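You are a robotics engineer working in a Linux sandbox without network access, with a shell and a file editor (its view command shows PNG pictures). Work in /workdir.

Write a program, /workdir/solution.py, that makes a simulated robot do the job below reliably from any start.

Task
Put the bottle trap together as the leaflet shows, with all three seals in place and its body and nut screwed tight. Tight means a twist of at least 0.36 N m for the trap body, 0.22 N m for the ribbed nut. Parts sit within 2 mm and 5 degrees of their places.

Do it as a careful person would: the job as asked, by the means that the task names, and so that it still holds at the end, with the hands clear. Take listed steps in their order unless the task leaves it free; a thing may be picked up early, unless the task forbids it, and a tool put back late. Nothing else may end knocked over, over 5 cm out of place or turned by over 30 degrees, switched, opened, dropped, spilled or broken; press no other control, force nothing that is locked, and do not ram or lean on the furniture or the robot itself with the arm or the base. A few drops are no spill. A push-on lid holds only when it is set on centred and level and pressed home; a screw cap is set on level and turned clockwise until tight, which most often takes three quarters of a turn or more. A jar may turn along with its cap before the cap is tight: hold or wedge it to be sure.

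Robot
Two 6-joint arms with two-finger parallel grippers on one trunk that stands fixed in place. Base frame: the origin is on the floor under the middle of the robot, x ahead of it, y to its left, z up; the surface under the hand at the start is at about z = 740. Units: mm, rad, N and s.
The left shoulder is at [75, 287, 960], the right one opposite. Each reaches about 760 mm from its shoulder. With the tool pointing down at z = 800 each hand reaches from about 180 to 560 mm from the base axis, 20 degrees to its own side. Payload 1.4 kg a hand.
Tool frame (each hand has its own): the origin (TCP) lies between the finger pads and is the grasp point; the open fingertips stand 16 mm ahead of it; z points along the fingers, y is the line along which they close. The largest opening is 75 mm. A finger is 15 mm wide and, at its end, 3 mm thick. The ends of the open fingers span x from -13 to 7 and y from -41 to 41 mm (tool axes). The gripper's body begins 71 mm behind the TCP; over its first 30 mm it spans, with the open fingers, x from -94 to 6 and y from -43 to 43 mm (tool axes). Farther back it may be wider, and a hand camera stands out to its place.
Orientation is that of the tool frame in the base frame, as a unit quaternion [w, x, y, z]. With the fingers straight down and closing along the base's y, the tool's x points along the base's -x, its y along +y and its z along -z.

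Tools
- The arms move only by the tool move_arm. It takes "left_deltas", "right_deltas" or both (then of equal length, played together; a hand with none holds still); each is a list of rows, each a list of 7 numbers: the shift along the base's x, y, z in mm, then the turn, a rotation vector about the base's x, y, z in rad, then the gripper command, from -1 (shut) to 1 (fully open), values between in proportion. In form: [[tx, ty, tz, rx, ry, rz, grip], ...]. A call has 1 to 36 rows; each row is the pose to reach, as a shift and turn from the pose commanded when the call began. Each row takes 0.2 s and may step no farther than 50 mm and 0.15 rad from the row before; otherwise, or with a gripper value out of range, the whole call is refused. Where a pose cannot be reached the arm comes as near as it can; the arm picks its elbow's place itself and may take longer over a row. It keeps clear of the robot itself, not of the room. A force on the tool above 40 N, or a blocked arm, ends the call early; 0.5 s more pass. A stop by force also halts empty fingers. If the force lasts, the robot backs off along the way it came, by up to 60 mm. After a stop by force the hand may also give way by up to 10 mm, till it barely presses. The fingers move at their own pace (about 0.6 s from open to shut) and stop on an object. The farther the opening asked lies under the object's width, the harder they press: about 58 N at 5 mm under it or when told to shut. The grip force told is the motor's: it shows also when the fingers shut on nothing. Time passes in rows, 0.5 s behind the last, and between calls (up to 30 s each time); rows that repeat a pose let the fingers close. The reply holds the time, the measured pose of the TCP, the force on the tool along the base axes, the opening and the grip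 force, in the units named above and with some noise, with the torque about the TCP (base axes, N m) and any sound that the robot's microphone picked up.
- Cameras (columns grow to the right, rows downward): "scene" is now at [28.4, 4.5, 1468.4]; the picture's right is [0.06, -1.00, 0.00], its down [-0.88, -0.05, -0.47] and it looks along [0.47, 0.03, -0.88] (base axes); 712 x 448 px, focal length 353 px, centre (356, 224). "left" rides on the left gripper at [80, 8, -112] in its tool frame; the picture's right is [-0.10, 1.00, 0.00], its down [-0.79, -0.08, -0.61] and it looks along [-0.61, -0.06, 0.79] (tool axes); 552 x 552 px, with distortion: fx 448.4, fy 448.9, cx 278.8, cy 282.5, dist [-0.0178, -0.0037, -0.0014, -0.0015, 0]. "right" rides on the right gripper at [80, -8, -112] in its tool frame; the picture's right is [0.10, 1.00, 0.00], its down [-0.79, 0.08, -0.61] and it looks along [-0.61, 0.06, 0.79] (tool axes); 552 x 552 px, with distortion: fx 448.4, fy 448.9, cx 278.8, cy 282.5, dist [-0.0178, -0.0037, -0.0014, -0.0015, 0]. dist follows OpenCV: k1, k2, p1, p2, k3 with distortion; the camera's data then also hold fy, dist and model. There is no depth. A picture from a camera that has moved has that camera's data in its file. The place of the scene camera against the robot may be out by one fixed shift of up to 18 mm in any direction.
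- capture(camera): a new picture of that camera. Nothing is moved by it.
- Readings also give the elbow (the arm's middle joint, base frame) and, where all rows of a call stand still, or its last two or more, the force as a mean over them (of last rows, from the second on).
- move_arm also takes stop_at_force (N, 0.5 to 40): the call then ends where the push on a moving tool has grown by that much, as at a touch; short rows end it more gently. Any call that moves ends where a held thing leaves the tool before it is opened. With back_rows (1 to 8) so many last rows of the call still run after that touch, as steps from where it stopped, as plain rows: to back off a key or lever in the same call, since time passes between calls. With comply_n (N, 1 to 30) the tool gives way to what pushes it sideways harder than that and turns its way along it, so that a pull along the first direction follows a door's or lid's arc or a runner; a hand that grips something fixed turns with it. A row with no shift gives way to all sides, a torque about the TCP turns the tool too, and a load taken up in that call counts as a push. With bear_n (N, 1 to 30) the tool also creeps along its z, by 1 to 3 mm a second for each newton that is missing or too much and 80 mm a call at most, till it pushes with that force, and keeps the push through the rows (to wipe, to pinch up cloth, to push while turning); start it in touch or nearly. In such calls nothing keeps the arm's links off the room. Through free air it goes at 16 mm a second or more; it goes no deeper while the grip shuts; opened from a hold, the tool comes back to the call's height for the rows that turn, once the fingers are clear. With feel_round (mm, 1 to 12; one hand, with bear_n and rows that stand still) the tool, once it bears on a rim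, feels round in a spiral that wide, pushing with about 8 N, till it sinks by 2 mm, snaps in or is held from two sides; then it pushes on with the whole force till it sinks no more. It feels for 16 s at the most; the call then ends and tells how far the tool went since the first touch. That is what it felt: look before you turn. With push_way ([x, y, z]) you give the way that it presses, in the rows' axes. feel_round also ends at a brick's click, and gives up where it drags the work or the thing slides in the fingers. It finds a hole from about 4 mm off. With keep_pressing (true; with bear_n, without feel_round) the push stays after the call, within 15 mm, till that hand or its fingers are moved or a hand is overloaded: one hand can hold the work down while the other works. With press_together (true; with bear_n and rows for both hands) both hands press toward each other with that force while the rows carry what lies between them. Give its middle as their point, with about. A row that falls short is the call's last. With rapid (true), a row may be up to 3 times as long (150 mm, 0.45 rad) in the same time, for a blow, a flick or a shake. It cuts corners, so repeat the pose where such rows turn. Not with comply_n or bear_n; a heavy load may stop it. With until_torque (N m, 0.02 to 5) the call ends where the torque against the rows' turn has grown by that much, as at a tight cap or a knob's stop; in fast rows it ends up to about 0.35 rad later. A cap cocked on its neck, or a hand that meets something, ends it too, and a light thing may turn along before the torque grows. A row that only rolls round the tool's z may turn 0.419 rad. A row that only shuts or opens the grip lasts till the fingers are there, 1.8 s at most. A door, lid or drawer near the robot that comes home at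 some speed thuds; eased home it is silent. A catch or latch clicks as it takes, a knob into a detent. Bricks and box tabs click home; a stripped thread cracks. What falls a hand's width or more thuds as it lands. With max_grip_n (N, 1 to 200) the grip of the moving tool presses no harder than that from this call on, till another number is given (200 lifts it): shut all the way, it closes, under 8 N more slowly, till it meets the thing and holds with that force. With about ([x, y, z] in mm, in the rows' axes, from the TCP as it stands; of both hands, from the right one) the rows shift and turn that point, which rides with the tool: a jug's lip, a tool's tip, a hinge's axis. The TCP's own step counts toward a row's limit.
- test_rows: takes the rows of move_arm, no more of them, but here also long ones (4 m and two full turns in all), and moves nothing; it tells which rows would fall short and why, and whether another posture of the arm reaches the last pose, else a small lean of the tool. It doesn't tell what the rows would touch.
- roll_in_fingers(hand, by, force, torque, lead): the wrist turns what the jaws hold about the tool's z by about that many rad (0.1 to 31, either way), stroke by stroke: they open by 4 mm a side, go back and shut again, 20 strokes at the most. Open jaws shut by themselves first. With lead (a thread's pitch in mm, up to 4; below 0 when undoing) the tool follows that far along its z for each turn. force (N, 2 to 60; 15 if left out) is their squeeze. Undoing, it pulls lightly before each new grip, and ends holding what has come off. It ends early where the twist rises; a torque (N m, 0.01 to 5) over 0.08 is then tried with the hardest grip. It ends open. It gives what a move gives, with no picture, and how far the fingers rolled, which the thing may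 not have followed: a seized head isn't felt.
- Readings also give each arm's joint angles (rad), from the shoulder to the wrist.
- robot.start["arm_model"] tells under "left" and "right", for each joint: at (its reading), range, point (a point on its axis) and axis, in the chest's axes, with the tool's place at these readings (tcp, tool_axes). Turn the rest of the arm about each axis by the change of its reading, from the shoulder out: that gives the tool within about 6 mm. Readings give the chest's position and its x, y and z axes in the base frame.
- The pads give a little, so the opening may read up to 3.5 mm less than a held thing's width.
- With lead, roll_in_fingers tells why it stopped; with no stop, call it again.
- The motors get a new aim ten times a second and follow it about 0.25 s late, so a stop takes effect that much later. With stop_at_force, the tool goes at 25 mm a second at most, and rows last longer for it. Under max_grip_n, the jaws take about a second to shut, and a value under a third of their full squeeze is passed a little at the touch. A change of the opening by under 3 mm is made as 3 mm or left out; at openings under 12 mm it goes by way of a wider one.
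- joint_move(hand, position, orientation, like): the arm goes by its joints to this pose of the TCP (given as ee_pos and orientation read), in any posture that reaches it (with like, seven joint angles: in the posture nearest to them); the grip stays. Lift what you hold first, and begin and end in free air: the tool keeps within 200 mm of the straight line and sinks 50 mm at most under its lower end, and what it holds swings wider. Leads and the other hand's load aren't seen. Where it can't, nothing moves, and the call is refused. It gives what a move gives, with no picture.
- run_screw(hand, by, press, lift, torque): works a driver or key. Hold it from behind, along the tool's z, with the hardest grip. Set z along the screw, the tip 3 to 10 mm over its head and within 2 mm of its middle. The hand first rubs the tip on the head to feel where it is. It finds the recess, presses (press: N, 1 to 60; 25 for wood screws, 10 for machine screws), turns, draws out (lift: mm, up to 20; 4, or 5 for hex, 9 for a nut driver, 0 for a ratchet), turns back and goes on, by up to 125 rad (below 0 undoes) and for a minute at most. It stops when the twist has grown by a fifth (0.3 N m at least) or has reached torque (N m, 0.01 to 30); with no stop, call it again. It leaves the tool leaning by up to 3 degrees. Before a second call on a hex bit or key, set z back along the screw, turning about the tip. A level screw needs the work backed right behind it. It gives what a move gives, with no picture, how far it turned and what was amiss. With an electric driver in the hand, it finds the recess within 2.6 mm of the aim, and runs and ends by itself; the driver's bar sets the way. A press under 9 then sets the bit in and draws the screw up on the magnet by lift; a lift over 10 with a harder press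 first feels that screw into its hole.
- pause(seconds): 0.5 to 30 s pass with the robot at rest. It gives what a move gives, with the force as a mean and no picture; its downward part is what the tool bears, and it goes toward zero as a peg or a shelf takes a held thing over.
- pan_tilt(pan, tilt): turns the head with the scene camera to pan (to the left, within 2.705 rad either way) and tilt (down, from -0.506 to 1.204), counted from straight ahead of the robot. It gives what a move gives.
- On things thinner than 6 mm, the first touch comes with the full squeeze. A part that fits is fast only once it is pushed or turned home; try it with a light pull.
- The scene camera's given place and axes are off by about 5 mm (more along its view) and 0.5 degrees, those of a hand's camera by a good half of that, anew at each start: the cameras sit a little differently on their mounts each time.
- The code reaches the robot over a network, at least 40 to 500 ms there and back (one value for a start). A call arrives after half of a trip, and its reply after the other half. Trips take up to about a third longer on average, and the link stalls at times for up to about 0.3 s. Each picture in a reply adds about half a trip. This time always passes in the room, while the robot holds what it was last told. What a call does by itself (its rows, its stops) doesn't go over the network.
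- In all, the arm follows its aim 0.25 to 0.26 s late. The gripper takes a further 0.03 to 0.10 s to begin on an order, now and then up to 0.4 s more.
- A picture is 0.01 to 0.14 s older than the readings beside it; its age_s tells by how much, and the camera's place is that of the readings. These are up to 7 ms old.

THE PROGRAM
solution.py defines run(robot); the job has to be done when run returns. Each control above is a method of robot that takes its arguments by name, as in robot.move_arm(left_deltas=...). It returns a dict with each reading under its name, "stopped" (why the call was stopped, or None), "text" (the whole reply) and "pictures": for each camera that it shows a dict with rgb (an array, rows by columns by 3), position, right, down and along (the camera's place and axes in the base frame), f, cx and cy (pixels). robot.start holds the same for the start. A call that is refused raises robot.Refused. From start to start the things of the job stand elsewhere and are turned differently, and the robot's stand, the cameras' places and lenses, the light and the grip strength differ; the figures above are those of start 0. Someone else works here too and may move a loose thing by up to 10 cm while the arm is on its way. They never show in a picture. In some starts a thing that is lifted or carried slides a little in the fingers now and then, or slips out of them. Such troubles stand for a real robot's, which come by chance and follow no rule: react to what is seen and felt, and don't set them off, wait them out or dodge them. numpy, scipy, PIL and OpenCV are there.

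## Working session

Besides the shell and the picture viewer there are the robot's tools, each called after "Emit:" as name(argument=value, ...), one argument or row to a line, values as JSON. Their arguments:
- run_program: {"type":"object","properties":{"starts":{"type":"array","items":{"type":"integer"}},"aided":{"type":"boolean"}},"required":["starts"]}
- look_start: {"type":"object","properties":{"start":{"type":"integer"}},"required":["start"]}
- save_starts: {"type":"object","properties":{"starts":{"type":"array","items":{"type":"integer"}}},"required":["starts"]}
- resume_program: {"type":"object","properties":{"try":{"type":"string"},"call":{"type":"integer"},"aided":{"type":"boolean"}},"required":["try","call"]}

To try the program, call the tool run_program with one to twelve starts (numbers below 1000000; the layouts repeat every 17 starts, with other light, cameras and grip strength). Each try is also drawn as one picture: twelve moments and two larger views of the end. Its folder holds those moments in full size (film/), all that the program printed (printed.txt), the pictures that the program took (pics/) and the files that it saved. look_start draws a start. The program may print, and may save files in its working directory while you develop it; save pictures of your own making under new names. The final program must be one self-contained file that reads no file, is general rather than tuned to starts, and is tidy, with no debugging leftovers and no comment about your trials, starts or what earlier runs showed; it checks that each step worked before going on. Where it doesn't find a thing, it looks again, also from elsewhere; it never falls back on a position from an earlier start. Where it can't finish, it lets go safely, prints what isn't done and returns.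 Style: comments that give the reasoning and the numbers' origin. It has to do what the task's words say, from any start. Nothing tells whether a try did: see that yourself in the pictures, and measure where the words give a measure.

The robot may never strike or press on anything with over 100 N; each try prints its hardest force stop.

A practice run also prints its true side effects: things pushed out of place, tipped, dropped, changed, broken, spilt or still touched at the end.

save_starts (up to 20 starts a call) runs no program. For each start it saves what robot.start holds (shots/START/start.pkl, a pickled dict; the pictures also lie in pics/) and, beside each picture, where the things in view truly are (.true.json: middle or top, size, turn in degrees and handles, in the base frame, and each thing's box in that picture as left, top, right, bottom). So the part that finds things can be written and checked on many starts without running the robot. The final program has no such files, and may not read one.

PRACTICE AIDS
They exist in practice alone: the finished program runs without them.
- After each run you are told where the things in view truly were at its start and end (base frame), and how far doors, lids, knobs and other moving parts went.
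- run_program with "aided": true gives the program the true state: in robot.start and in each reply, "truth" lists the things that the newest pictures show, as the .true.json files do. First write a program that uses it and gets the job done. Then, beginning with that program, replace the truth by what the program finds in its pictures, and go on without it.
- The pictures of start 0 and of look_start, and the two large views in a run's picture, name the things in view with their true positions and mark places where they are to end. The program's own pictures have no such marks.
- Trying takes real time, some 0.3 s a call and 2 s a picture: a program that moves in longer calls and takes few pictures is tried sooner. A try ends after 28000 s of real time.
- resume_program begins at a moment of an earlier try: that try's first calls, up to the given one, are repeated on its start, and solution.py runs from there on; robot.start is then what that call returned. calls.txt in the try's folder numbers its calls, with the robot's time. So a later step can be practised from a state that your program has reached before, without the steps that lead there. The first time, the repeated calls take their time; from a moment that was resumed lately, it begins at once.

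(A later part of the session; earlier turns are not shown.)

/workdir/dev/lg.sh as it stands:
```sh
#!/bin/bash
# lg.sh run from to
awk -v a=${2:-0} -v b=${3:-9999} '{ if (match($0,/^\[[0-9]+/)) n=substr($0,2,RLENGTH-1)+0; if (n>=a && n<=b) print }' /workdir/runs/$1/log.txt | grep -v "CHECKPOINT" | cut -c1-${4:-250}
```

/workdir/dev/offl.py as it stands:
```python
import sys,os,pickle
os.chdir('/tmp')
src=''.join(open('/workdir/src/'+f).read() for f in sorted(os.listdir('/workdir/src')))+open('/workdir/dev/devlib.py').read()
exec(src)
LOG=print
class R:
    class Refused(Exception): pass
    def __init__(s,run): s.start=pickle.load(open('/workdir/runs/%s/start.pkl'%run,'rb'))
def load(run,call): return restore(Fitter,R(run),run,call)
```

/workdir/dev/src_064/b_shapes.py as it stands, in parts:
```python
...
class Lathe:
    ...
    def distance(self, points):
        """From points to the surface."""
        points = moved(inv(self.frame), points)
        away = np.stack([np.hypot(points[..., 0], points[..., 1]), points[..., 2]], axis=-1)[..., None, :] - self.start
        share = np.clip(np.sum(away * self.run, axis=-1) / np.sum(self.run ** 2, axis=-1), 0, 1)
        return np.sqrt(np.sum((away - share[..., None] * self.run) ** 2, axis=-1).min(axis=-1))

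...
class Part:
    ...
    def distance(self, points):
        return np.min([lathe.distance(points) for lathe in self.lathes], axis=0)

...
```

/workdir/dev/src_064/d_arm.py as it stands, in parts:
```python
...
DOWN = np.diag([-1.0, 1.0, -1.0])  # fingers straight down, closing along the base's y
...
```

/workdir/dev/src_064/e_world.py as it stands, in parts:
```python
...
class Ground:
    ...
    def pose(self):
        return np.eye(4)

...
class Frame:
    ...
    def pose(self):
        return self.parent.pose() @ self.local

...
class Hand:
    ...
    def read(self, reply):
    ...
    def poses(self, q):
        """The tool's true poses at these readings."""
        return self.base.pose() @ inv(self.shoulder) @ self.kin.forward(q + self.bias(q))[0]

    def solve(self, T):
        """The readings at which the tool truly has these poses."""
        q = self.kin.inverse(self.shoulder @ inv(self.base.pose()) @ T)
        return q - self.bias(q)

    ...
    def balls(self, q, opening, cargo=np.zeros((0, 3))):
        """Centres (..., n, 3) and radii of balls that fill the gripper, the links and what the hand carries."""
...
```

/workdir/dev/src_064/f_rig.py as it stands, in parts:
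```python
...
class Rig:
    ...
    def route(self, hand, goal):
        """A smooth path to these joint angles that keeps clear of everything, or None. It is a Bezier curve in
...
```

Emit:
run_program(
  starts=[189,190,191,192,193,194,195,196],
  aided=true,
)

```text
start 189: the program ran to its end; ended at 939 s after 403 calls; force stops 0; side effects: none; picture: runs/065_start189/film.png
truly, at the start (base frame, mm): trap cup middle [295.0, 143.0, 777.0], turned -113.0 degrees; cup seal middle [317.0, 254.0, 761.0], turned -96.0 degrees; dip tube middle [405.0, 174.0, 798.0], turned 169.0 degrees; cone washer middle [294.0, 35.0, 763.0], turned -96.0 degrees; inlet pipe middle [392.0, -137.0, 791.0], turned 28.0 degrees; flat washer middle [285.0, -54.0, 761.0], turned -96.0 degrees; trap body middle [491.0, 130.0, 773.0], turned -67.0 degrees; ribbed nut middle [370.0, 330.0, 759.0], turned -31.0 degrees; trap parts board middle [355.0, 135.0, 752.0], turned -96.0 degrees; trap leaflet middle [683.0, 98.0, 873.0], turned -83.0 degrees
truly, at the end (base frame, mm): trap cup middle [405.0, -19.0, 777.0], turned 132.0 degrees; cone washer middle [406.0, -19.0, 877.0], turned 154.0 degrees; inlet pipe middle [406.0, -19.0, 906.0], turned 81.0 degrees; flat washer middle [406.0, -19.0, 944.0], turned -35.0 degrees; trap body middle [398.0, -30.0, 836.0], turned -123.0 degrees; ribbed nut middle [405.0, -19.0, 875.0], turned -53.0 degrees; trap parts board middle [355.0, 135.0, 752.0], turned -96.0 degrees
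Mishap: a part slipped out of the fingers
Mishap: a part slipped out of the fingers
undone []

start 190: the program ran to its end; ended at 697 s after 314 calls; force stops 0; side effects: none; picture: runs/065_start190/film.png
truly, at the start (base frame, mm): trap cup middle [441.0, 15.0, 777.0], turned 102.0 degrees; cup seal middle [346.0, 175.0, 761.0], turned -90.0 degrees; dip tube middle [580.0, 266.0, 757.0], turned -88.0 degrees; cone washer middle [346.0, -45.0, 763.0], turned -90.0 degrees; inlet pipe middle [204.0, -35.0, 755.0], turned 90.0 degrees; flat washer middle [346.0, -135.0, 761.0], turned -90.0 degrees; trap body middle [544.0, 108.0, 773.0], turned -18.0 degrees; ribbed nut middle [529.0, 15.0, 759.0], turned 58.0 degrees; trap parts board middle [396.0, 60.0, 752.0], turned -90.0 degrees; trap leaflet middle [717.0, 108.0, 873.0], turned -94.0 degrees
truly, at the end (base frame, mm): trap cup middle [413.0, 147.0, 781.0], turned 14.0 degrees; cup seal middle [411.0, 164.0, 781.0], turned -7.0 degrees; dip tube middle [580.0, 266.0, 757.0], turned -88.0 degrees; cone washer middle [346.0, -45.0, 763.0], turned -90.0 degrees; inlet pipe middle [297.0, 261.0, 770.0], turned 163.0 degrees; flat washer middle [346.0, -135.0, 761.0], turned -90.0 degrees; trap body middle [417.0, 208.0, 776.0], turned 9.0 degrees; ribbed nut middle [529.0, 15.0, 759.0], turned 58.0 degrees; trap parts board middle [396.0, 60.0, 752.0], turned -90.0 degrees; trap leaflet middle [717.0, 108.0, 873.0], turned -94.0 degrees
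Mishap: an arm fell short
Mishap: the tube is not where it was
Mishap: the fingers missed the tube
Mishap: the fingers missed the tube
Mishap: the fingers missed the tube
Mishap: the tube is not where it was
Mishap: the fingers missed the tube
Mishap: the tube is not where it was
Mishap: the fingers missed the tube
Mishap: the tube is not where it was
Mishap: the fingers missed the tube
n.py", line 2624, in job
    rig.work(); print('undone',rig.undone())
    ~~~~~~~~^^
  File "solution.py", line 2518, in work
    in_a_row = 0 if self.attempt(self.advance) else in_a_row + 1
                    ~~~~~~~~~~~~^^^^^^^^^^^^^^
  File "solution.py", line 2621, in attempt
    if self.troubles>self.most or self.vain_searches>1: raise SystemExit('too many troubles')
                                                        ^^^^^^^^^^^^^^^^^^^^^^^^^^^^^^^^^^^^^
SystemExit: too many troubles

start 191: the program ran to its end; ended at 878 s after 450 calls; force stops 0; side effects: none; picture: runs/065_start191/film.png
truly, at the start (base frame, mm): trap cup middle [513.0, 58.0, 777.0], turned -72.0 degrees; cup seal middle [410.0, 199.0, 761.0], turned -94.0 degrees; dip tube middle [583.0, 277.0, 798.0], turned -157.0 degrees; cone washer middle [394.0, -21.0, 763.0], turned -94.0 degrees; inlet pipe middle [360.0, 66.0, 791.0], turned -160.0 degrees; flat washer middle [387.0, -110.0, 761.0], turned -94.0 degrees; trap body middle [391.0, 322.0, 776.0], turned 107.0 degrees; ribbed nut middle [316.0, -46.0, 759.0], turned 156.0 degrees; trap parts board middle [451.0, 81.0, 752.0], turned -94.0 degrees
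truly, at the end (base frame, mm): trap cup middle [485.0, -34.0, 777.0], turned -80.0 degrees; cup seal middle [485.0, -33.0, 794.0], turned -119.0 degrees; cone washer middle [485.0, -35.0, 877.0], turned -25.0 degrees; inlet pipe middle [485.0, -34.0, 906.0], turned -97.0 degrees; flat washer middle [485.0, -34.0, 944.0], turned -128.0 degrees; trap body middle [485.0, -21.0, 836.0], turned 91.0 degrees; ribbed nut middle [485.0, -34.0, 875.0], turned -72.0 degrees; trap parts board middle [451.0, 81.0, 752.0], turned -94.0 degrees
Mishap: a part slipped out of the fingers
Mishap: the cone is not on its seat
Mishap: a part slipped out of the fingers
Mishap: a part slipped out of the fingers
undone []

start 192: the program ran to its end; ended at 1030 s after 467 calls; force stops 0; side effects: none; picture: runs/065_start192/film.png
truly, at the start (base frame, mm): trap cup middle [516.0, -108.0, 777.0], turned 129.0 degrees; cup seal middle [356.0, 74.0, 761.0], turned -87.0 degrees; dip tube middle [473.0, 304.0, 757.0], turned 3.0 degrees; cone washer middle [366.0, -146.0, 763.0], turned -87.0 degrees; inlet pipe middle [322.0, -50.0, 791.0], turned 99.0 degrees; flat washer middle [370.0, -235.0, 761.0], turned -87.0 degrees; trap body middle [480.0, 129.0, 777.0], turned -89.0 degrees; ribbed nut middle [510.0, -272.0, 759.0], turned -132.0 degrees; trap parts board middle [411.0, -38.0, 752.0], turned -87.0 degrees; trap leaflet middle [718.0, -28.0, 873.0], turned -99.0 degrees
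truly, at the end (base frame, mm): trap cup middle [439.0, -28.0, 777.0], turned -8.0 degrees; cup seal middle [439.0, -29.0, 794.0], turned -12.0 degrees; cone washer middle [439.0, -29.0, 877.0], turned 20.0 degrees; inlet pipe middle [439.0, -29.0, 906.0], turned 124.0 degrees; flat washer middle [439.0, -30.0, 944.0], turned -139.0 degrees; trap body middle [440.0, -15.0, 836.0], turned 85.0 degrees; ribbed nut middle [439.0, -28.0, 875.0], turned -55.0 degrees; trap parts board middle [411.0, -38.0, 752.0], turned -87.0 degrees
Mishap: a part slipped out of the fingers
Mishap: a part slipped out of the fingers
Mishap: a part slipped out of the fingers
undone []

start 193: the program ran to its end; ended at 983 s after 519 calls; force stops 0; side effects: none; picture: runs/065_start193/film.png
truly, at the start (base frame, mm): trap cup middle [468.0, 1.0, 777.0], turned 92.0 degrees; cup seal middle [404.0, 85.0, 761.0], turned -93.0 degrees; dip tube middle [518.0, -247.0, 798.0], turned -139.0 degrees; cone washer middle [394.0, -135.0, 763.0], turned -93.0 degrees; inlet pipe middle [323.0, -19.0, 791.0], turned -172.0 degrees; flat washer middle [390.0, -224.0, 761.0], turned -93.0 degrees; trap body middle [538.0, 268.0, 770.0], turned 147.0 degrees; ribbed nut middle [592.0, 1.0, 758.0], turned -165.0 degrees; trap parts board middle [449.0, -32.0, 752.0], turned -93.0 degrees
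truly, at the end (base frame, mm): trap cup middle [437.0, -82.0, 777.0], turned -27.0 degrees; cup seal middle [437.0, -82.0, 794.0], turned -87.0 degrees; inlet pipe middle [437.0, -82.0, 906.0], turned 160.0 degrees; flat washer middle [437.0, -83.0, 944.0], turned -131.0 degrees; trap body middle [432.0, -94.0, 836.0], turned -112.0 degrees; ribbed nut middle [437.0, -82.0, 875.0], turned -122.0 degrees; trap parts board middle [449.0, -32.0, 752.0], turned -93.0 degrees
Mishap: the cup is not where it was
Mishap: a part slipped out of the fingers
Mishap: the nut binds before it is home
Mishap: the nut binds before it is home
Mishap: a part slipped out of the fingers
undone []

start 194: the program ran to its end; ended at 910 s after 489 calls; force stops 0; side effects: none; picture: runs/065_start194/film.png
truly, at the start (base frame, mm): trap cup middle [548.0, 113.0, 774.0], turned -171.0 degrees; cup seal middle [349.0, 75.0, 761.0], turned -92.0 degrees; dip tube middle [208.0, -95.0, 755.0], turned -81.0 degrees; cone washer middle [342.0, -145.0, 763.0], turned -92.0 degrees; inlet pipe middle [444.0, 9.0, 791.0], turned 50.0 degrees; flat washer middle [339.0, -235.0, 761.0], turned -92.0 degrees; trap body middle [471.0, 225.0, 775.0], turned 20.0 degrees; ribbed nut middle [535.0, -88.0, 758.0], turned -38.0 degrees; trap parts board middle [395.0, -42.0, 752.0], turned -92.0 degrees
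truly, at the end (base frame, mm): trap cup middle [325.0, -26.0, 777.0], turned 30.0 degrees; cup seal middle [325.0, -26.0, 794.0], turned 95.0 degrees; inlet pipe middle [325.0, -26.0, 906.0], turned -28.0 degrees; flat washer middle [325.0, -26.0, 944.0], turned -124.0 degrees; trap body middle [319.0, -38.0, 836.0], turned -117.0 degrees; ribbed nut middle [325.0, -26.0, 875.0], turned 36.0 degrees; trap parts board middle [395.0, -42.0, 752.0], turned -92.0 degrees
Mishap: a part slipped out of the fingers
Mishap: a part slipped out of the fingers
Mishap: a part slipped out of the fingers
undone []

start 195: the program ran to its end; ended at 854 s after 459 calls; force stops 0; side effects: none; picture: runs/065_start195/film.png
truly, at the start (base frame, mm): trap cup middle [406.0, 152.0, 777.0], turned -68.0 degrees; cup seal middle [284.0, 5.0, 761.0], turned -90.0 degrees; dip tube middle [212.0, -100.0, 798.0], turned 176.0 degrees; cone washer middle [284.0, -215.0, 763.0], turned -90.0 degrees; inlet pipe middle [206.0, -242.0, 791.0], turned -5.0 degrees; flat washer middle [284.0, -305.0, 761.0], turned -90.0 degrees; trap body middle [471.0, -53.0, 775.0], turned -118.0 degrees; ribbed nut middle [418.0, -184.0, 759.0], turned 122.0 degrees; trap parts board middle [334.0, -110.0, 752.0], turned -90.0 degrees; trap leaflet middle [649.0, -115.0, 873.0], turned -91.0 degrees
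truly, at the end (base frame, mm): trap cup middle [311.0, -59.0, 777.0], turned -20.0 degrees; cup seal middle [312.0, -60.0, 794.0], turned -89.0 degrees; inlet pipe middle [310.0, -59.0, 906.0], turned -52.0 degrees; flat washer middle [311.0, -60.0, 944.0], turned -11.0 degrees; trap body middle [322.0, -67.0, 836.0], turned -38.0 degrees; ribbed nut middle [311.0, -59.0, 875.0], turned -40.0 degrees; trap parts board middle [334.0, -110.0, 752.0], turned -90.0 degrees; red tape gun middle [340.0, 644.0, 769.0], turned 10.0 degrees
Mishap: a part slipped out of the fingers
Mishap: a part slipped out of the fingers
Mishap: a part slipped out of the fingers
Mishap: the washer is not on its seat
undone []

start 196: the program ran to its end; ended at 945 s after 441 calls; force stops 0; side effects: none; picture: runs/065_start196/film.png
truly, at the start (base frame, mm): trap cup middle [518.0, 172.0, 777.0], turned 156.0 degrees; cup seal middle [371.0, 85.0, 761.0], turned -84.0 degrees; dip tube middle [399.0, 20.0, 798.0], turned -100.0 degrees; cone washer middle [392.0, -135.0, 763.0], turned -84.0 degrees; inlet pipe middle [524.0, -272.0, 791.0], turned -16.0 degrees; flat washer middle [400.0, -224.0, 761.0], turned -84.0 degrees; trap body middle [380.0, 222.0, 776.0], turned 125.0 degrees; ribbed nut middle [560.0, -89.0, 759.0], turned 81.0 degrees; trap parts board middle [431.0, -25.0, 752.0], turned -84.0 degrees
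truly, at the end (base frame, mm): trap cup middle [347.0, 16.0, 777.0], turned 169.0 degrees; inlet pipe middle [347.0, 16.0, 906.0], turned 36.0 degrees; flat washer middle [347.0, 16.0, 944.0], turned -102.0 degrees; trap body middle [342.0, 28.0, 836.0], turned 114.0 degrees; ribbed nut middle [347.0, 16.0, 875.0], turned -49.0 degrees; trap parts board middle [431.0, -25.0, 752.0], turned -84.0 degrees
Mishap: a part slipped out of the fingers
undone []
```

```bash
cd /workdir; dev/lg.sh 065_start190 0 400 250 | grep -v "looks\|outlet\|snapshot\|\] end \|adopt\|learn" | cut -c1-250 | head -130
```

```text
[11 17/21] TRUTH cup [441, 15, 777] t0 @11; seal [346, 175, 761] t0 @11; tube [580, 266, 757] t88 @11; cone [346, -45, 763] t0 @11; pipe [204, -35, 755] t90 @11; washer [346, -135, 761] t0 @11; body [544, 108, 773] t90 @11; nut [529, 15, 759] t0 @11;
[13 20/41] found seal 0.82 [-113.9  -49.1    9. ] [ 0.1  0.1 10. ] [(0.47, 'nut'), (0.42, 'pipe'), (0.42, 'cup')]
[18 42/93] found nut 0.72 [ 44.5 132.9   9.5] [ 0.1 -0.  10. ] [(0.71, 'cup'), (0.64, 'body'), (0.56, 'pipe')]
[18 42/93] found cup 0.71 [44.9 44.8 25.8] [-0.1  0.  10. ] [(0.64, 'body'), (0.56, 'pipe'), (0.55, 'pipe')]
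[20 51/102] found body 0.63 [-52.3 136.2  25.4] [-3.  -9.5  0.1] [(0.55, 'pipe'), (0.39, 'body'), (0.38, 'tube')]
[24 62/135] found washer 0.92 [195.3 -49.2   9.6] [-0.1  0.  10. ] [(0.86, 'cone'), (0.53, 'pipe'), (0.46, 'tube')]
[24 62/135] found cone 0.86 [104.6 -49.   11. ] [-0.  -0.1 10. ] [(0.53, 'pipe'), (0.46, 'tube'), (0.36, 'tube')]
[26 68/148] found tube 0.6 [  94.9 -187.4    7. ] [-10.   -0.    0.5] [(0.57, 'pipe'), (0.47, 'tube'), (0.45, 'pipe')]
[44 111/192] found pipe 0.38 [-207.3  167.6   11.6] [-10.   -0.5   0.6] [(0.37, 'pipe'), (0.33, 'pipe'), (0.33, 'pipe')]
[44 111/192] TRUTH cup [441, 15, 777] t0 @44; seal [346, 175, 761] t0 @44; tube [580, 266, 757] t88 @44; cone [346, -45, 763] t0 @44; pipe [204, -35, 755] t90 @44; washer [346, -135, 761] t0 @44; body [544, 108, 773] t90 @44; nut [529, 15, 759] t0 @4
[44 111/201] site [403.5  59.3 777. ] [95.6] [124.5] 2 17 6.47
[44 111/201] plan cup 1.0 right tilt 0.0
[47 127/213] close in cup 0.59
[49 130/217] close in cup 0.52
[51 134/220] clasp cup 58.6 16.6
[53 135/223] held cup [0.2 1.9 2.8 0.1 0.  2.1]
[53 135/223] carry cup 1.0
[61 146/239] set down cup 0.55 [  -0.2    1.2   -0.9   -0.     0.1 -118.6]
[61 146/239] TRUTH cup [406, 61, 777] t0 @61; seal [346, 175, 761] t0 @61; tube [580, 266, 757] t88 @61; cone [346, -45, 763] t0 @61; pipe [204, -35, 755] t90 @61; washer [346, -135, 761] t0 @61; body [544, 108, 773] t90 @61; nut [529, 15, 759] t0 @6
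[61 146/239] plan seal 1.0 left tilt 0.0
[64 155/246] close in seal 0.91
[66 158/248] close in seal 0.9
[68 162/252] clasp seal 2.9 21.2
[70 164/256] held seal [-0.4 -0.6  2.2 -0.3 -1.3 -0. ]
[70 164/256] carry seal 1.0
[75 173/277] align seal [ 0.8  0.6 48. ] [0.7 0.6] [ 0.1 -0.1]
[81 182/290] align seal [ 1.  -0.3 32. ] [ 1.  -0.3] [-0.1 -0.1]
[88 190/305] align seal [-0.5 -0.5 33.8] [-0.5 -0.5] [-0.  0.]
[92 196/312] clings seal 0.02
[94 196/315] seat seal 0.87 [ 0.5  0.4 -0.1] [-0.4  0.6]
[94 196/315] TRUTH cup [406, 61, 777] t0 @94; seal [406, 61, 794] t0 @94; tube [580, 266, 757] t88 @94; cone [346, -45, 763] t0 @94; pipe [204, -35, 755] t90 @94; washer [346, -135, 761] t0 @94; body [544, 108, 773] t90 @94; nut [529, 15, 759] t0 @94
[94 196/315] plan body 1.0 right tilt 45.0
[97 210/326] close in body 0.51
[99 213/329] close in body 0.52
[102 218/335] clasp body 43.5 49.5
[104 220/340] held body [ 1.3 -0.8 -0.3  0.4 -1.1  0.7]
[104 220/340] carry body 1.0
[109 232/362] align body [-2.  -0.5 92.6] [-0.5  0.5] [-2.  -1.4]
[116 241/377] align body [-0.9  0.6 76.9] [-0.9  0.4] [-0.1  0.2]
[121 247/390] align body [ 0.3  0.2 73.7] [ 0.3 -0. ] [0.  0.3]
[122 251/394] lower body 64.3 [-0.1 -0.7 66.4] [ 0.2  0.2 -0.5]
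[127 255/403] seat body 0.65 [-0.4  0.2 -0.4] [0.5 0.5]
[127 255/403] TRUTH cup [406, 61, 777] t0 @127; seal [407, 60, 794] t0 @127; tube [580, 266, 757] t88 @127; cone [346, -45, 763] t0 @127; pipe [204, -35, 755] t90 @127; washer [346, -135, 761] t0 @127; body [393, 61, 842] t0 @127; nut [529, 15, 759] 
[130 265/410] close in body 0.67
[132 267/413] close in body 0.61
[134 272/417] clasp body 43.8 50.1
[140 288/455] lifted body 0.68 22.39 -0.95
[140 288/455] TRUTH cup [397, 61, 798] t0 @140; seal [397, 61, 815] t0 @140; tube [580, 266, 757] t88 @140; cone [346, -45, 763] t0 @140; pipe [204, -35, 755] t90 @140; washer [346, -135, 761] t0 @140; body [405, 50, 863] t0 @140; nut [529, 15, 759] 
[142 301/489] station [378.  -76.7 927.8] [-0.6  0.6  0.5] 1.56
[144 304/495] close in cup 0.82
[146 306/501] close in cup 0.79
[148 311/508] clasp cup 55.0 50.1
[151 325/539] wind 234.91 0.03 0.04
[157 340/562] clasp body 43.8 50.2
[160 354/587] wind 234.91 0.07 0.08
[164 357/599] wide body 0.56 0.58 [ 0.  -0.2  0.1 -0.2  0.   0.1]
[166 368/616] clasp body 43.5 49.6
   TEXT 168 ['stopped in row 15 (left hand): the torque grew by the amount asked; the commanded pose is now the measured one']
[169 381/646] wind 199.39 0.37 0.42
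[170 382/648] wind 202.83 0.53 0.57
[171 383/649] wind 203.97 0.61 0.69
[175 389/658] tight body [-0.   0.3 58.7]
[177 389/665] home body [ 0.1 -0.1 59.5]
[177 389/665] TRUTH cup [383, -71, 925] t62 @177; seal [372, -61, 932] t62 @177; tube [580, 266, 757] t88 @177; cone [346, -45, 763] t0 @177; pipe [204, -35, 755] t90 @177; washer [346, -135, 761] t0 @177; body [335, -44, 951] t62 @177; nut [529, 15,
[177 389/675] site [400.4  82.5 777. ] [113.] [200.] 9 19 6.45
[177 389/675] carry body 1.0
[185 415/728] set down body 0.66 [-1.2  1.5  0.2 -0.  -0.  47.4]
[185 415/728] TRUTH cup [405, 82, 777] t0 @185; seal [405, 82, 794] t0 @185; tube [580, 266, 757] t88 @185; cone [346, -45, 763] t0 @185; pipe [204, -35, 755] t90 @185; washer [346, -135, 761] t0 @185; body [414, 92, 836] t0 @185; nut [529, 15, 759] 
[185 415/728] audit pipe
[189 422/737] found pipe 0.56 [-203.8  175.2    8.2] [-10.   -0.2  -0.6] [(0.49, 'pipe'), (0.45, 'pipe'), (0.39, 'pipe')]
[189 422/737] TRUTH cup [405, 82, 777] t0 @189; seal [405, 82, 794] t0 @189; tube [580, 266, 757] t88 @189; cone [346, -45, 763] t0 @189; pipe [204, -35, 755] t90 @189; washer [346, -135, 761] t0 @189; body [414, 92, 836] t0 @189; nut [529, 15, 759] 
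[189 422/741] relay tube -3.3 0.04 left [419.7 252.5 768.4] [-0.7  0.7 -0. ]
[191 432/750] wide tube 0.41 0.58 [ 0.1 -0.6  0.8  4.5  0.5 -0.1]
[191 432/751] close in tube 0.58
[193 435/755] wide tube 0.35 0.54 [  0.1  -3.8 -15.7  10.4  -0.4 -13.6]
[193 435/755] close in tube 0.54
   TEXT 194 ["left hand out of reach, approached as far as the arm can: row 5 (row 5: the arm would meet the robot's body; short by 4.0 mm and 0.035 rad)"]
[194 437/757] TROUBLE Stuck('an arm fell short') False
[194 437/757] TRUTH cup [405, 82, 777] t0 @194; seal [405, 82, 794] t0 @194; tube [580, 266, 757] t88 @194; cone [346, -45, 763] t0 @194; pipe [204, -35, 755] t90 @194; washer [346, -135, 761] t0 @194; body [414, 92, 836] t0 @194; nut [529, 15, 759] 
[195 439/763] relay tube -1.0 0.62 left [319.6 252.2 768.3] [ 0.7  0.7 -0. ]
[198 448/772] close in tube 0.0
[198 448/772] TROUBLE Stuck('the tube is not where it was') False
[198 448/772] TRUTH cup [405, 82, 777] t0 @198; seal [405, 82, 794] t0 @198; tube [580, 266, 757] t88 @198; cone [346, -45, 763] t0 @198; pipe [204, -35, 755] t90 @198; washer [346, -135, 761] t0 @198; body [414, 92, 836] t0 @198; nut [529, 15, 759] 
[200 454/780] TRUTH cup [413, 147, 781] t93 @200; seal [411, 164, 781] t93 @200; tube [580, 266, 757] t88 @200; cone [346, -45, 763] t0 @200; pipe [204, -35, 755] t90 @200; washer [346, -135, 761] t0 @200; body [417, 208, 776] t93 @200; nut [529, 15,
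[204 460/791] found tube 0.56 [  94.1 -184.6    9. ] [-10.   -0.    0.2] [(0.49, 'tube'), (0.49, 'tube'), (0.3, 'tube')]
[204 460/791] TRUTH cup [413, 147, 781] t93 @204; seal [411, 164, 781] t93 @204; tube [580, 266, 757] t88 @204; cone [346, -45, 763] t0 @204; pipe [204, -35, 755] t90 @204; washer [346, -135, 761] t0 @204; body [417, 208, 776] t93 @204; nut [529, 15,
[204 460/801] site [399.5  84.3 776.6] [114.4] [200.] 19 19 6.75
[204 460/801] TRUTH cup [413, 147, 781] t93 @204; seal [411, 164, 781] t93 @204; tube [580, 266, 757] t88 @204; cone [346, -45, 763] t0 @204; pipe [204, -35, 755] t90 @204; washer [346, -135, 761] t0 @204; body [417, 208, 776] t93 @204; nut [529, 15,
[204 460/804] relay tube -1.78 0.6 left [319.6 252.2 767.9] [0.7 0.7 0. ]
[207 480/821] close in tube 0.77
[209 483/825] close in tube 0.74
[212 489/829] clasp tube 30.4 29.4
[214 491/835] held tube [-0.  -1.1 -1.7 -4.  -0.3  3.9]
[214 491/835] carry tube 1.0
[222 506/862] wide tube 0.66 0.91 [ 0.   0.6 10.4 -3.4  0.4  8.2]
[222 506/862] set down tube 0.91 [-10.4   4.7  13.8 -10.1  -6.3  21.1]
[222 506/862] plan tube 1.0 left tilt 60.0
[224 512/871] wide tube 0.37 0.53 [ -0.8  -0.8 -10.9  -0.6   0.9  -3.3]
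[224 512/871] close in tube 0.53
[226 515/874] close in tube 0.67
[228 519/878] clasp tube 46.7 28.2
[230 522/882] TROUBLE Stuck('the fingers missed the tube') False
[230 522/882] TRUTH cup [413, 147, 781] t93 @230; seal [411, 164, 781] t93 @230; tube [580, 266, 757] t88 @230; cone [346, -45, 763] t0 @230; pipe [337, 248, 770] t84 @230; washer [346, -135, 761] t0 @230; body [417, 208, 776] t93 @230; nut [529, 15,
[231 524/883] plan tube 1.0 left tilt 60.0
[233 525/886] close in tube 0.57
[235 527/891] close in tube 0.8
[237 531/895] clasp tube 47.0 27.8
[239 534/898] TROUBLE Stuck('the fingers missed the tube') False
[239 534/898] TRUTH cup [413, 147, 781] t93 @239; seal [411, 164, 781] t93 @239; tube [580, 266, 757] t88 @239; cone [346, -45, 763] t0 @239; pipe [337, 247, 770] t83 @239; washer [346, -135, 761] t0 @239; body [417, 208, 776] t93 @239; nut [529, 15,
[241 539/902] TRUTH cup [413, 147, 781] t93 @241; seal [411, 164, 781] t93 @241; tube [580, 266, 757] t88 @241; cone [346, -45, 763] t0 @241; pipe [337, 247, 770] t83 @241; washer [346, -135, 761] t0 @241; body [417, 208, 776] t93 @241; nut [529, 15,
[241 539/911] site [399.4  84.3 776.5] [114.4] [200.] 14 14 6.75
[241 539/911] TRUTH cup [413, 147, 781] t93 @241; seal [411, 164, 781] t93 @241; tube [580, 266, 757] t88 @241; cone [346, -45, 763] t0 @241; pipe [337, 247, 770] t83 @241; washer [346, -135, 761] t0 @241; body [417, 208, 776] t93 @241; nut [529, 15,
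[241 539/911] plan tube 1.0 left tilt 60.0
[243 549/922] close in tube 0.6
[245 552/926] close in tube 0.67
[247 555/929] clasp tube 46.7 28.2
[249 559/936] TROUBLE Stuck('the fingers missed the tube') False
[249 559/936] TRUTH cup [413, 147, 781] t93 @249; seal [411, 164, 781] t93 @249; tube [580, 266, 757] t88 @249; cone [346, -45, 763] t0 @249; pipe [297, 285, 770] t83 @249; washer [346, -135, 761] t0 @249; body [417, 208, 776] t93 @249; nut [529, 15,
[250 560/938] plan tube 1.0 left tilt 60.0
[252 562/942] close in tube 0.0
[252 562/942] TROUBLE Stuck('the tube is not where it was') False
[252 562/942] TRUTH cup [413, 147, 781] t93 @252; seal [411, 164, 781] t93 @252; tube [580, 266, 757] t88 @252; cone [346, -45, 763] t0 @252; pipe [294, 287, 770] t83 @252; washer [346, -135, 761] t0 @252; body [417, 208, 776] t93 @252; nut [529, 15,
[254 567/946] TRUTH cup [413, 147, 781] t93 @254; seal [411, 164, 781] t93 @254; tube [580, 266, 757] t88 @254; cone [346, -45, 763] t0 @254; pipe [294, 287, 770] t83 @254; washer [346, -135, 761] t0 @254; body [417, 208, 776] t93 @254; nut [529, 15,
[258 574/956] found tube 0.54 [-233.6  -98.4   20.5] [5.8 7.9 1.9] [(0.36, 'tube')]
[258 574/956] TRUTH cup [413, 147, 781] t93 @258; seal [411, 164, 781] t93 @258; tube [580, 266, 757] t88 @258; cone [346, -45, 763] t0 @258; pipe [294, 287, 770] t83 @258; washer [346, -135, 761] t0 @258; body [417, 208, 776] t93 @258; nut [529, 15,
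[258 574/964] site [399.4  84.3 776.5] [114.4] [200.] 17 17 6.75
[258 574/964] TRUTH cup [413, 147, 781] t93 @258; seal [411, 164, 781] t93 @258; tube [580, 266, 757] t88 @258; cone [346, -45, 763] t0 @258; pipe [294, 287, 770] t83 @258; washer [346, -135, 761] t0 @258; body [417, 208, 776] t93 @258; nut [529, 15,
[258 574/964] plan tube 1.0 left tilt 45.0
[260 586/976] close in tube 0.38
[262 589/980] close in tube 0.47
```

View /workdir/runs/065_start190/film.png

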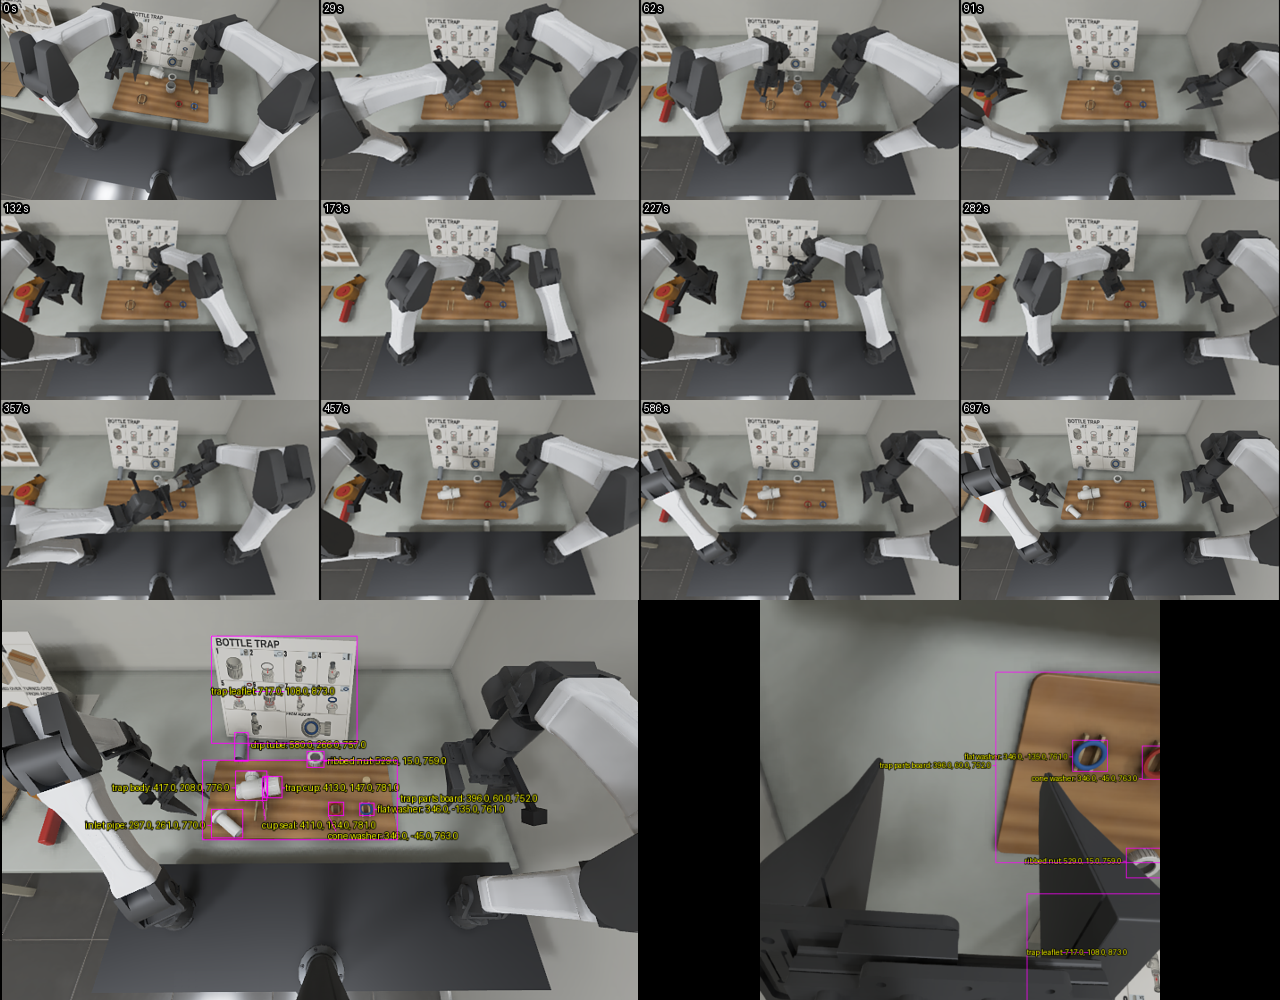

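```bash
cd /workdir; cat > /tmp/t1.py <<'E'
exec(open('/workdir/dev/offl.py').read())
rig=load('065_start190',198)
print([ (n,p.known) for n,p in rig.parts.items()])
hand=rig.hands[0]
goal=hand.solve(pose([250, 30 + hand.side * 330, 990], DOWN))
path=rig.route(hand,goal)
c,r=hand.balls(path,hand.opening)
missing=[p for p in rig.parts.values() if not p.known]
print(hand.pose().round(1))
print((rig.distance(c)-r).min(axis=1).round()); print((rig.distance(c,missing)-r).min(axis=1).round())
print(hand.poses(path)[::4,:3,3].round())
E
python /tmp/t1.py; sed -n 196,201p runs/065_start190/calls.txt; dev/lg.sh 065_start193 330 480 230 | grep -v "outlet\|snapshot\|\] end " | head -70
```

```text
[('cup', True), ('seal', True), ('body', True), ('tube', False), ('cone', True), ('nut', True), ('pipe', True), ('washer', True)]
[[ -0.9   0.   -0.3 249.3]
 [  0.1   1.   -0.1 -27.8]
 [  0.3  -0.2  -0.9 810.7]
 [  0.    0.    0.    1. ]]
[-57. -51. -45. -39. -33. -27. -22. -16. -10.  -5.   1.   6.  12.  17.  22.  28.  33.  38.  43.  47.  52.  57.  61.  66.  70.  74.  79.  83.  87.  91.  95.  98. 100.  98.  96.  95.  93.  92.  91.
  91.  92.]
[ 40.  35.  25.  16.   6.  -1.  -9.   1.   6.   7.  13.  22.  30.  30.  31.  35.  40.  46.  54.  63.  73.  83.  93. 104. 114. 113. 111. 110. 108. 106. 104. 102. 100.  98.  96.  95.  93.  92.  91.
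  91.  92.]
[[249. -28. 811.]
 [280.   8. 835.]
 [303.  48. 858.]
 [320.  91. 880.]
 [329. 135. 900.]
 [332. 179. 919.]
 [327. 221. 937.]
 [316. 262. 953.]
 [299. 299. 967.]
 [276. 332. 979.]
 [250. 360. 990.]]
196 445.6 s move_arm
197 447.5 s move_arm
198 447.7 s capture
199 450.1 s pause
200 453.6 s move_arm
201 457.0 s move_arm
[330 634/1231] TRUTH cup [473, 153, 799] t0 @330; seal [473, 153, 816] t0 @330; tube [473, 152, 847] t0 @330; cone [473, 153, 899] t0 @330; pipe [323, -19, 791] t0 @330; washer [390, -224, 761] t0 @330; body [486, 156, 858] t0 @33
[332 645/1273] station [375.8 -74.5 922.6] [-0.6  0.6  0.5] 1.53
[334 648/1285] wide cup 0.23 0.63 [-0.7 -0.9 14.8 -2.8 -4.9 -2.7]
[334 648/1285] close in cup 0.63
[336 650/1295] close in cup 0.77
[338 654/1305] clasp cup 54.3 51.8
   TEXT 339 ['stopped in row 2 (left hand): the torque grew by the amount asked; the commanded pose is now the measured one']
[340 656/1313] wind 8.02 0.55 0.62
[344 661/1328] tight nut [ 0.1  0.2 44.7]
[346 661/1336] looks [('cup', [0.79, 0.67]), ('nut', [None, 0.53])]
[346 661/1336] home nut [-0.4 -0.3 43.2]
[346 661/1336] TROUBLE Stuck('the nut binds before it is home') False
[346 661/1336] TRUTH cup [371, -57, 927] t61 @346; seal [360, -47, 936] t61 @346; tube [339, -26, 949] t57 @346; cone [305, 5, 975] t58 @346; pipe [323, -19, 791] t0 @346; washer [390, -224, 761] t0 @346; body [334, -12, 946] t61 
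[349 670/1357] station [414.4 -73.7 892. ] [-0.6  0.6  0.5] 1.53
[351 672/1366] close in cup 0.79
[353 675/1376] close in cup 0.76
[355 679/1388] clasp cup 54.8 52.5
   TEXT 356 ['stopped in row 2 (left hand): the torque grew by the amount asked; the commanded pose is now the measured one']
[357 681/1395] wind 8.02 0.62 0.68
[361 686/1410] tight nut [-0.5 -0.3 43.2]
[363 686/1417] looks [('cup', [0.89, 0.67]), ('nut', [None, 0.52])]
[363 686/1417] home nut [-0.3 -0.4 42.5]
[363 686/1417] TROUBLE Stuck('the nut binds before it is home') False
[363 686/1417] TRUTH cup [421, -66, 888] t61 @363; seal [410, -56, 896] t61 @363; tube [390, -35, 909] t57 @363; cone [357, -3, 936] t58 @363; pipe [323, -19, 791] t0 @363; washer [390, -224, 761] t0 @363; body [385, -21, 907] t61
[364 689/1425] carry nut 1.0
[372 703/1477] wide nut 0.21 0.52 [ 0.9  9.4 -1.5  2.4 -1.5 20.5]
[372 703/1477] set down nut 0.52 [-12.4   6.2   1.3  -0.1  -0.4  96. ]
[373 708/1482] TRUTH cup [367, 205, 777] t0 @373; seal [367, 206, 794] t0 @373; tube [367, 206, 825] t0 @373; cone [366, 206, 877] t0 @373; pipe [323, -19, 791] t0 @373; washer [390, -224, 761] t0 @373; body [374, 194, 836] t0 @37
[373 708/1484] site [434.1 -82.2 777. ] [113.8] [113.8] 8 21 6.45
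[373 708/1484] plan nut 1.0 left tilt 30.0
[375 713/1491] close in nut 0.67
[377 716/1496] close in nut 0.64
[379 719/1503] clasp nut 53.2 29.8
[381 721/1510] held nut [ -1.1  -0.6   2.4  -1.    0.  -33.5]
[381 721/1510] carry nut 1.0
[381 721/1510] INJECT nut 3 10 [361.6 203.8 901.6] [ 0. -0.  1.]
[383 726/1519] TROUBLE Stuck('a part slipped out of the fingers') False
[383 726/1519] TRUTH cup [371, 197, 777] t0 @383; seal [371, 197, 794] t0 @383; tube [371, 197, 825] t0 @383; cone [371, 197, 877] t0 @383; pipe [323, -19, 791] t0 @383; washer [390, -224, 761] t0 @383; body [378, 186, 836] t0 @38
[389 738/1540] found body 0.53 [-224.4  -88.4   88.9] [ 0.  0. 10.] []
[389 738/1540] TRUTH cup [371, 197, 777] t0 @389; seal [371, 197, 794] t0 @389; tube [371, 197, 825] t0 @389; cone [371, 197, 877] t0 @389; pipe [323, -19, 791] t0 @389; washer [390, -224, 761] t0 @389; body [378, 186, 836] t0 @38
[389 738/1541] site [433.9 -83.1 777. ] [113.8] [113.8] 8 21 6.45
[389 738/1541] plan nut 1.0 left tilt 30.0
[391 747/1553] close in nut 0.62
[393 749/1558] close in nut 0.64
[395 753/1566] clasp nut 53.2 31.0
[397 754/1573] held nut [ 0.2 -0.2  0.6 -0.1  0.1 -0.7]
[397 754/1573] carry nut 1.0
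[405 765/1606] set down nut 0.59 [ -0.4   0.4   0.2  -0.2  -0.2 -13.7]
[405 765/1606] TRUTH cup [435, -81, 777] t0 @405; seal [436, -81, 794] t0 @405; tube [436, -80, 825] t0 @405; cone [435, -81, 877] t0 @405; pipe [323, -19, 791] t0 @405; washer [390, -224, 761] t0 @405; body [430, -93, 836] t0 @40
[408 774/1619] close in nut 0.6
[410 777/1625] close in nut 0.62
[412 781/1631] clasp nut 52.4 51.8
[418 798/1702] lifted nut 0.82 19.45 -0.97
[419 798/1706] TRUTH cup [427, -80, 796] t2 @419; seal [428, -80, 813] t2 @419; tube [429, -80, 844] t2 @419; cone [431, -79, 897] t2 @419; pipe [323, -19, 791] t0 @419; washer [390, -224, 761] t0 @419; body [419, -88, 856] t2 @41
[422 814/1773] station [415.9  72.8 893.8] [-0.4 -0.8  0.5] 1.6
[424 817/1787] close in cup 0.81
[426 819/1797] close in cup 0.79
[429 824/1814] clasp cup 54.5 51.8
[432 838/1873] wind 236.06 0.03 0.06
[436 840/1886] wide nut 0.17 0.51 [ 0.6 13.4 -0.2 -6.5  0.4 -3.1]
[436 840/1887] looks [('cup', [0.65, None]), ('nut', [None, 0.51])]
[438 852/1918] clasp nut 52.7 52.3
[441 866/1976] wind 236.06 0.06 0.07
[445 868/1989] looks [('cup', [0.72, None]), ('nut', [None, 0.55])]
[447 879/2017] clasp nut 52.4 51.8
   TEXT 449 ['stopped in row 10 (right hand): the torque grew by the amount asked; the commanded pose is now the measured one']
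[450 888/2057] wind 162.72 0.38 0.43
[451 889/2060] wind 163.87 0.41 0.46
[452 890/2063] wind 165.01 0.47 0.52
[456 895/2082] tight nut [-0.1 -0.1 37.7]
```

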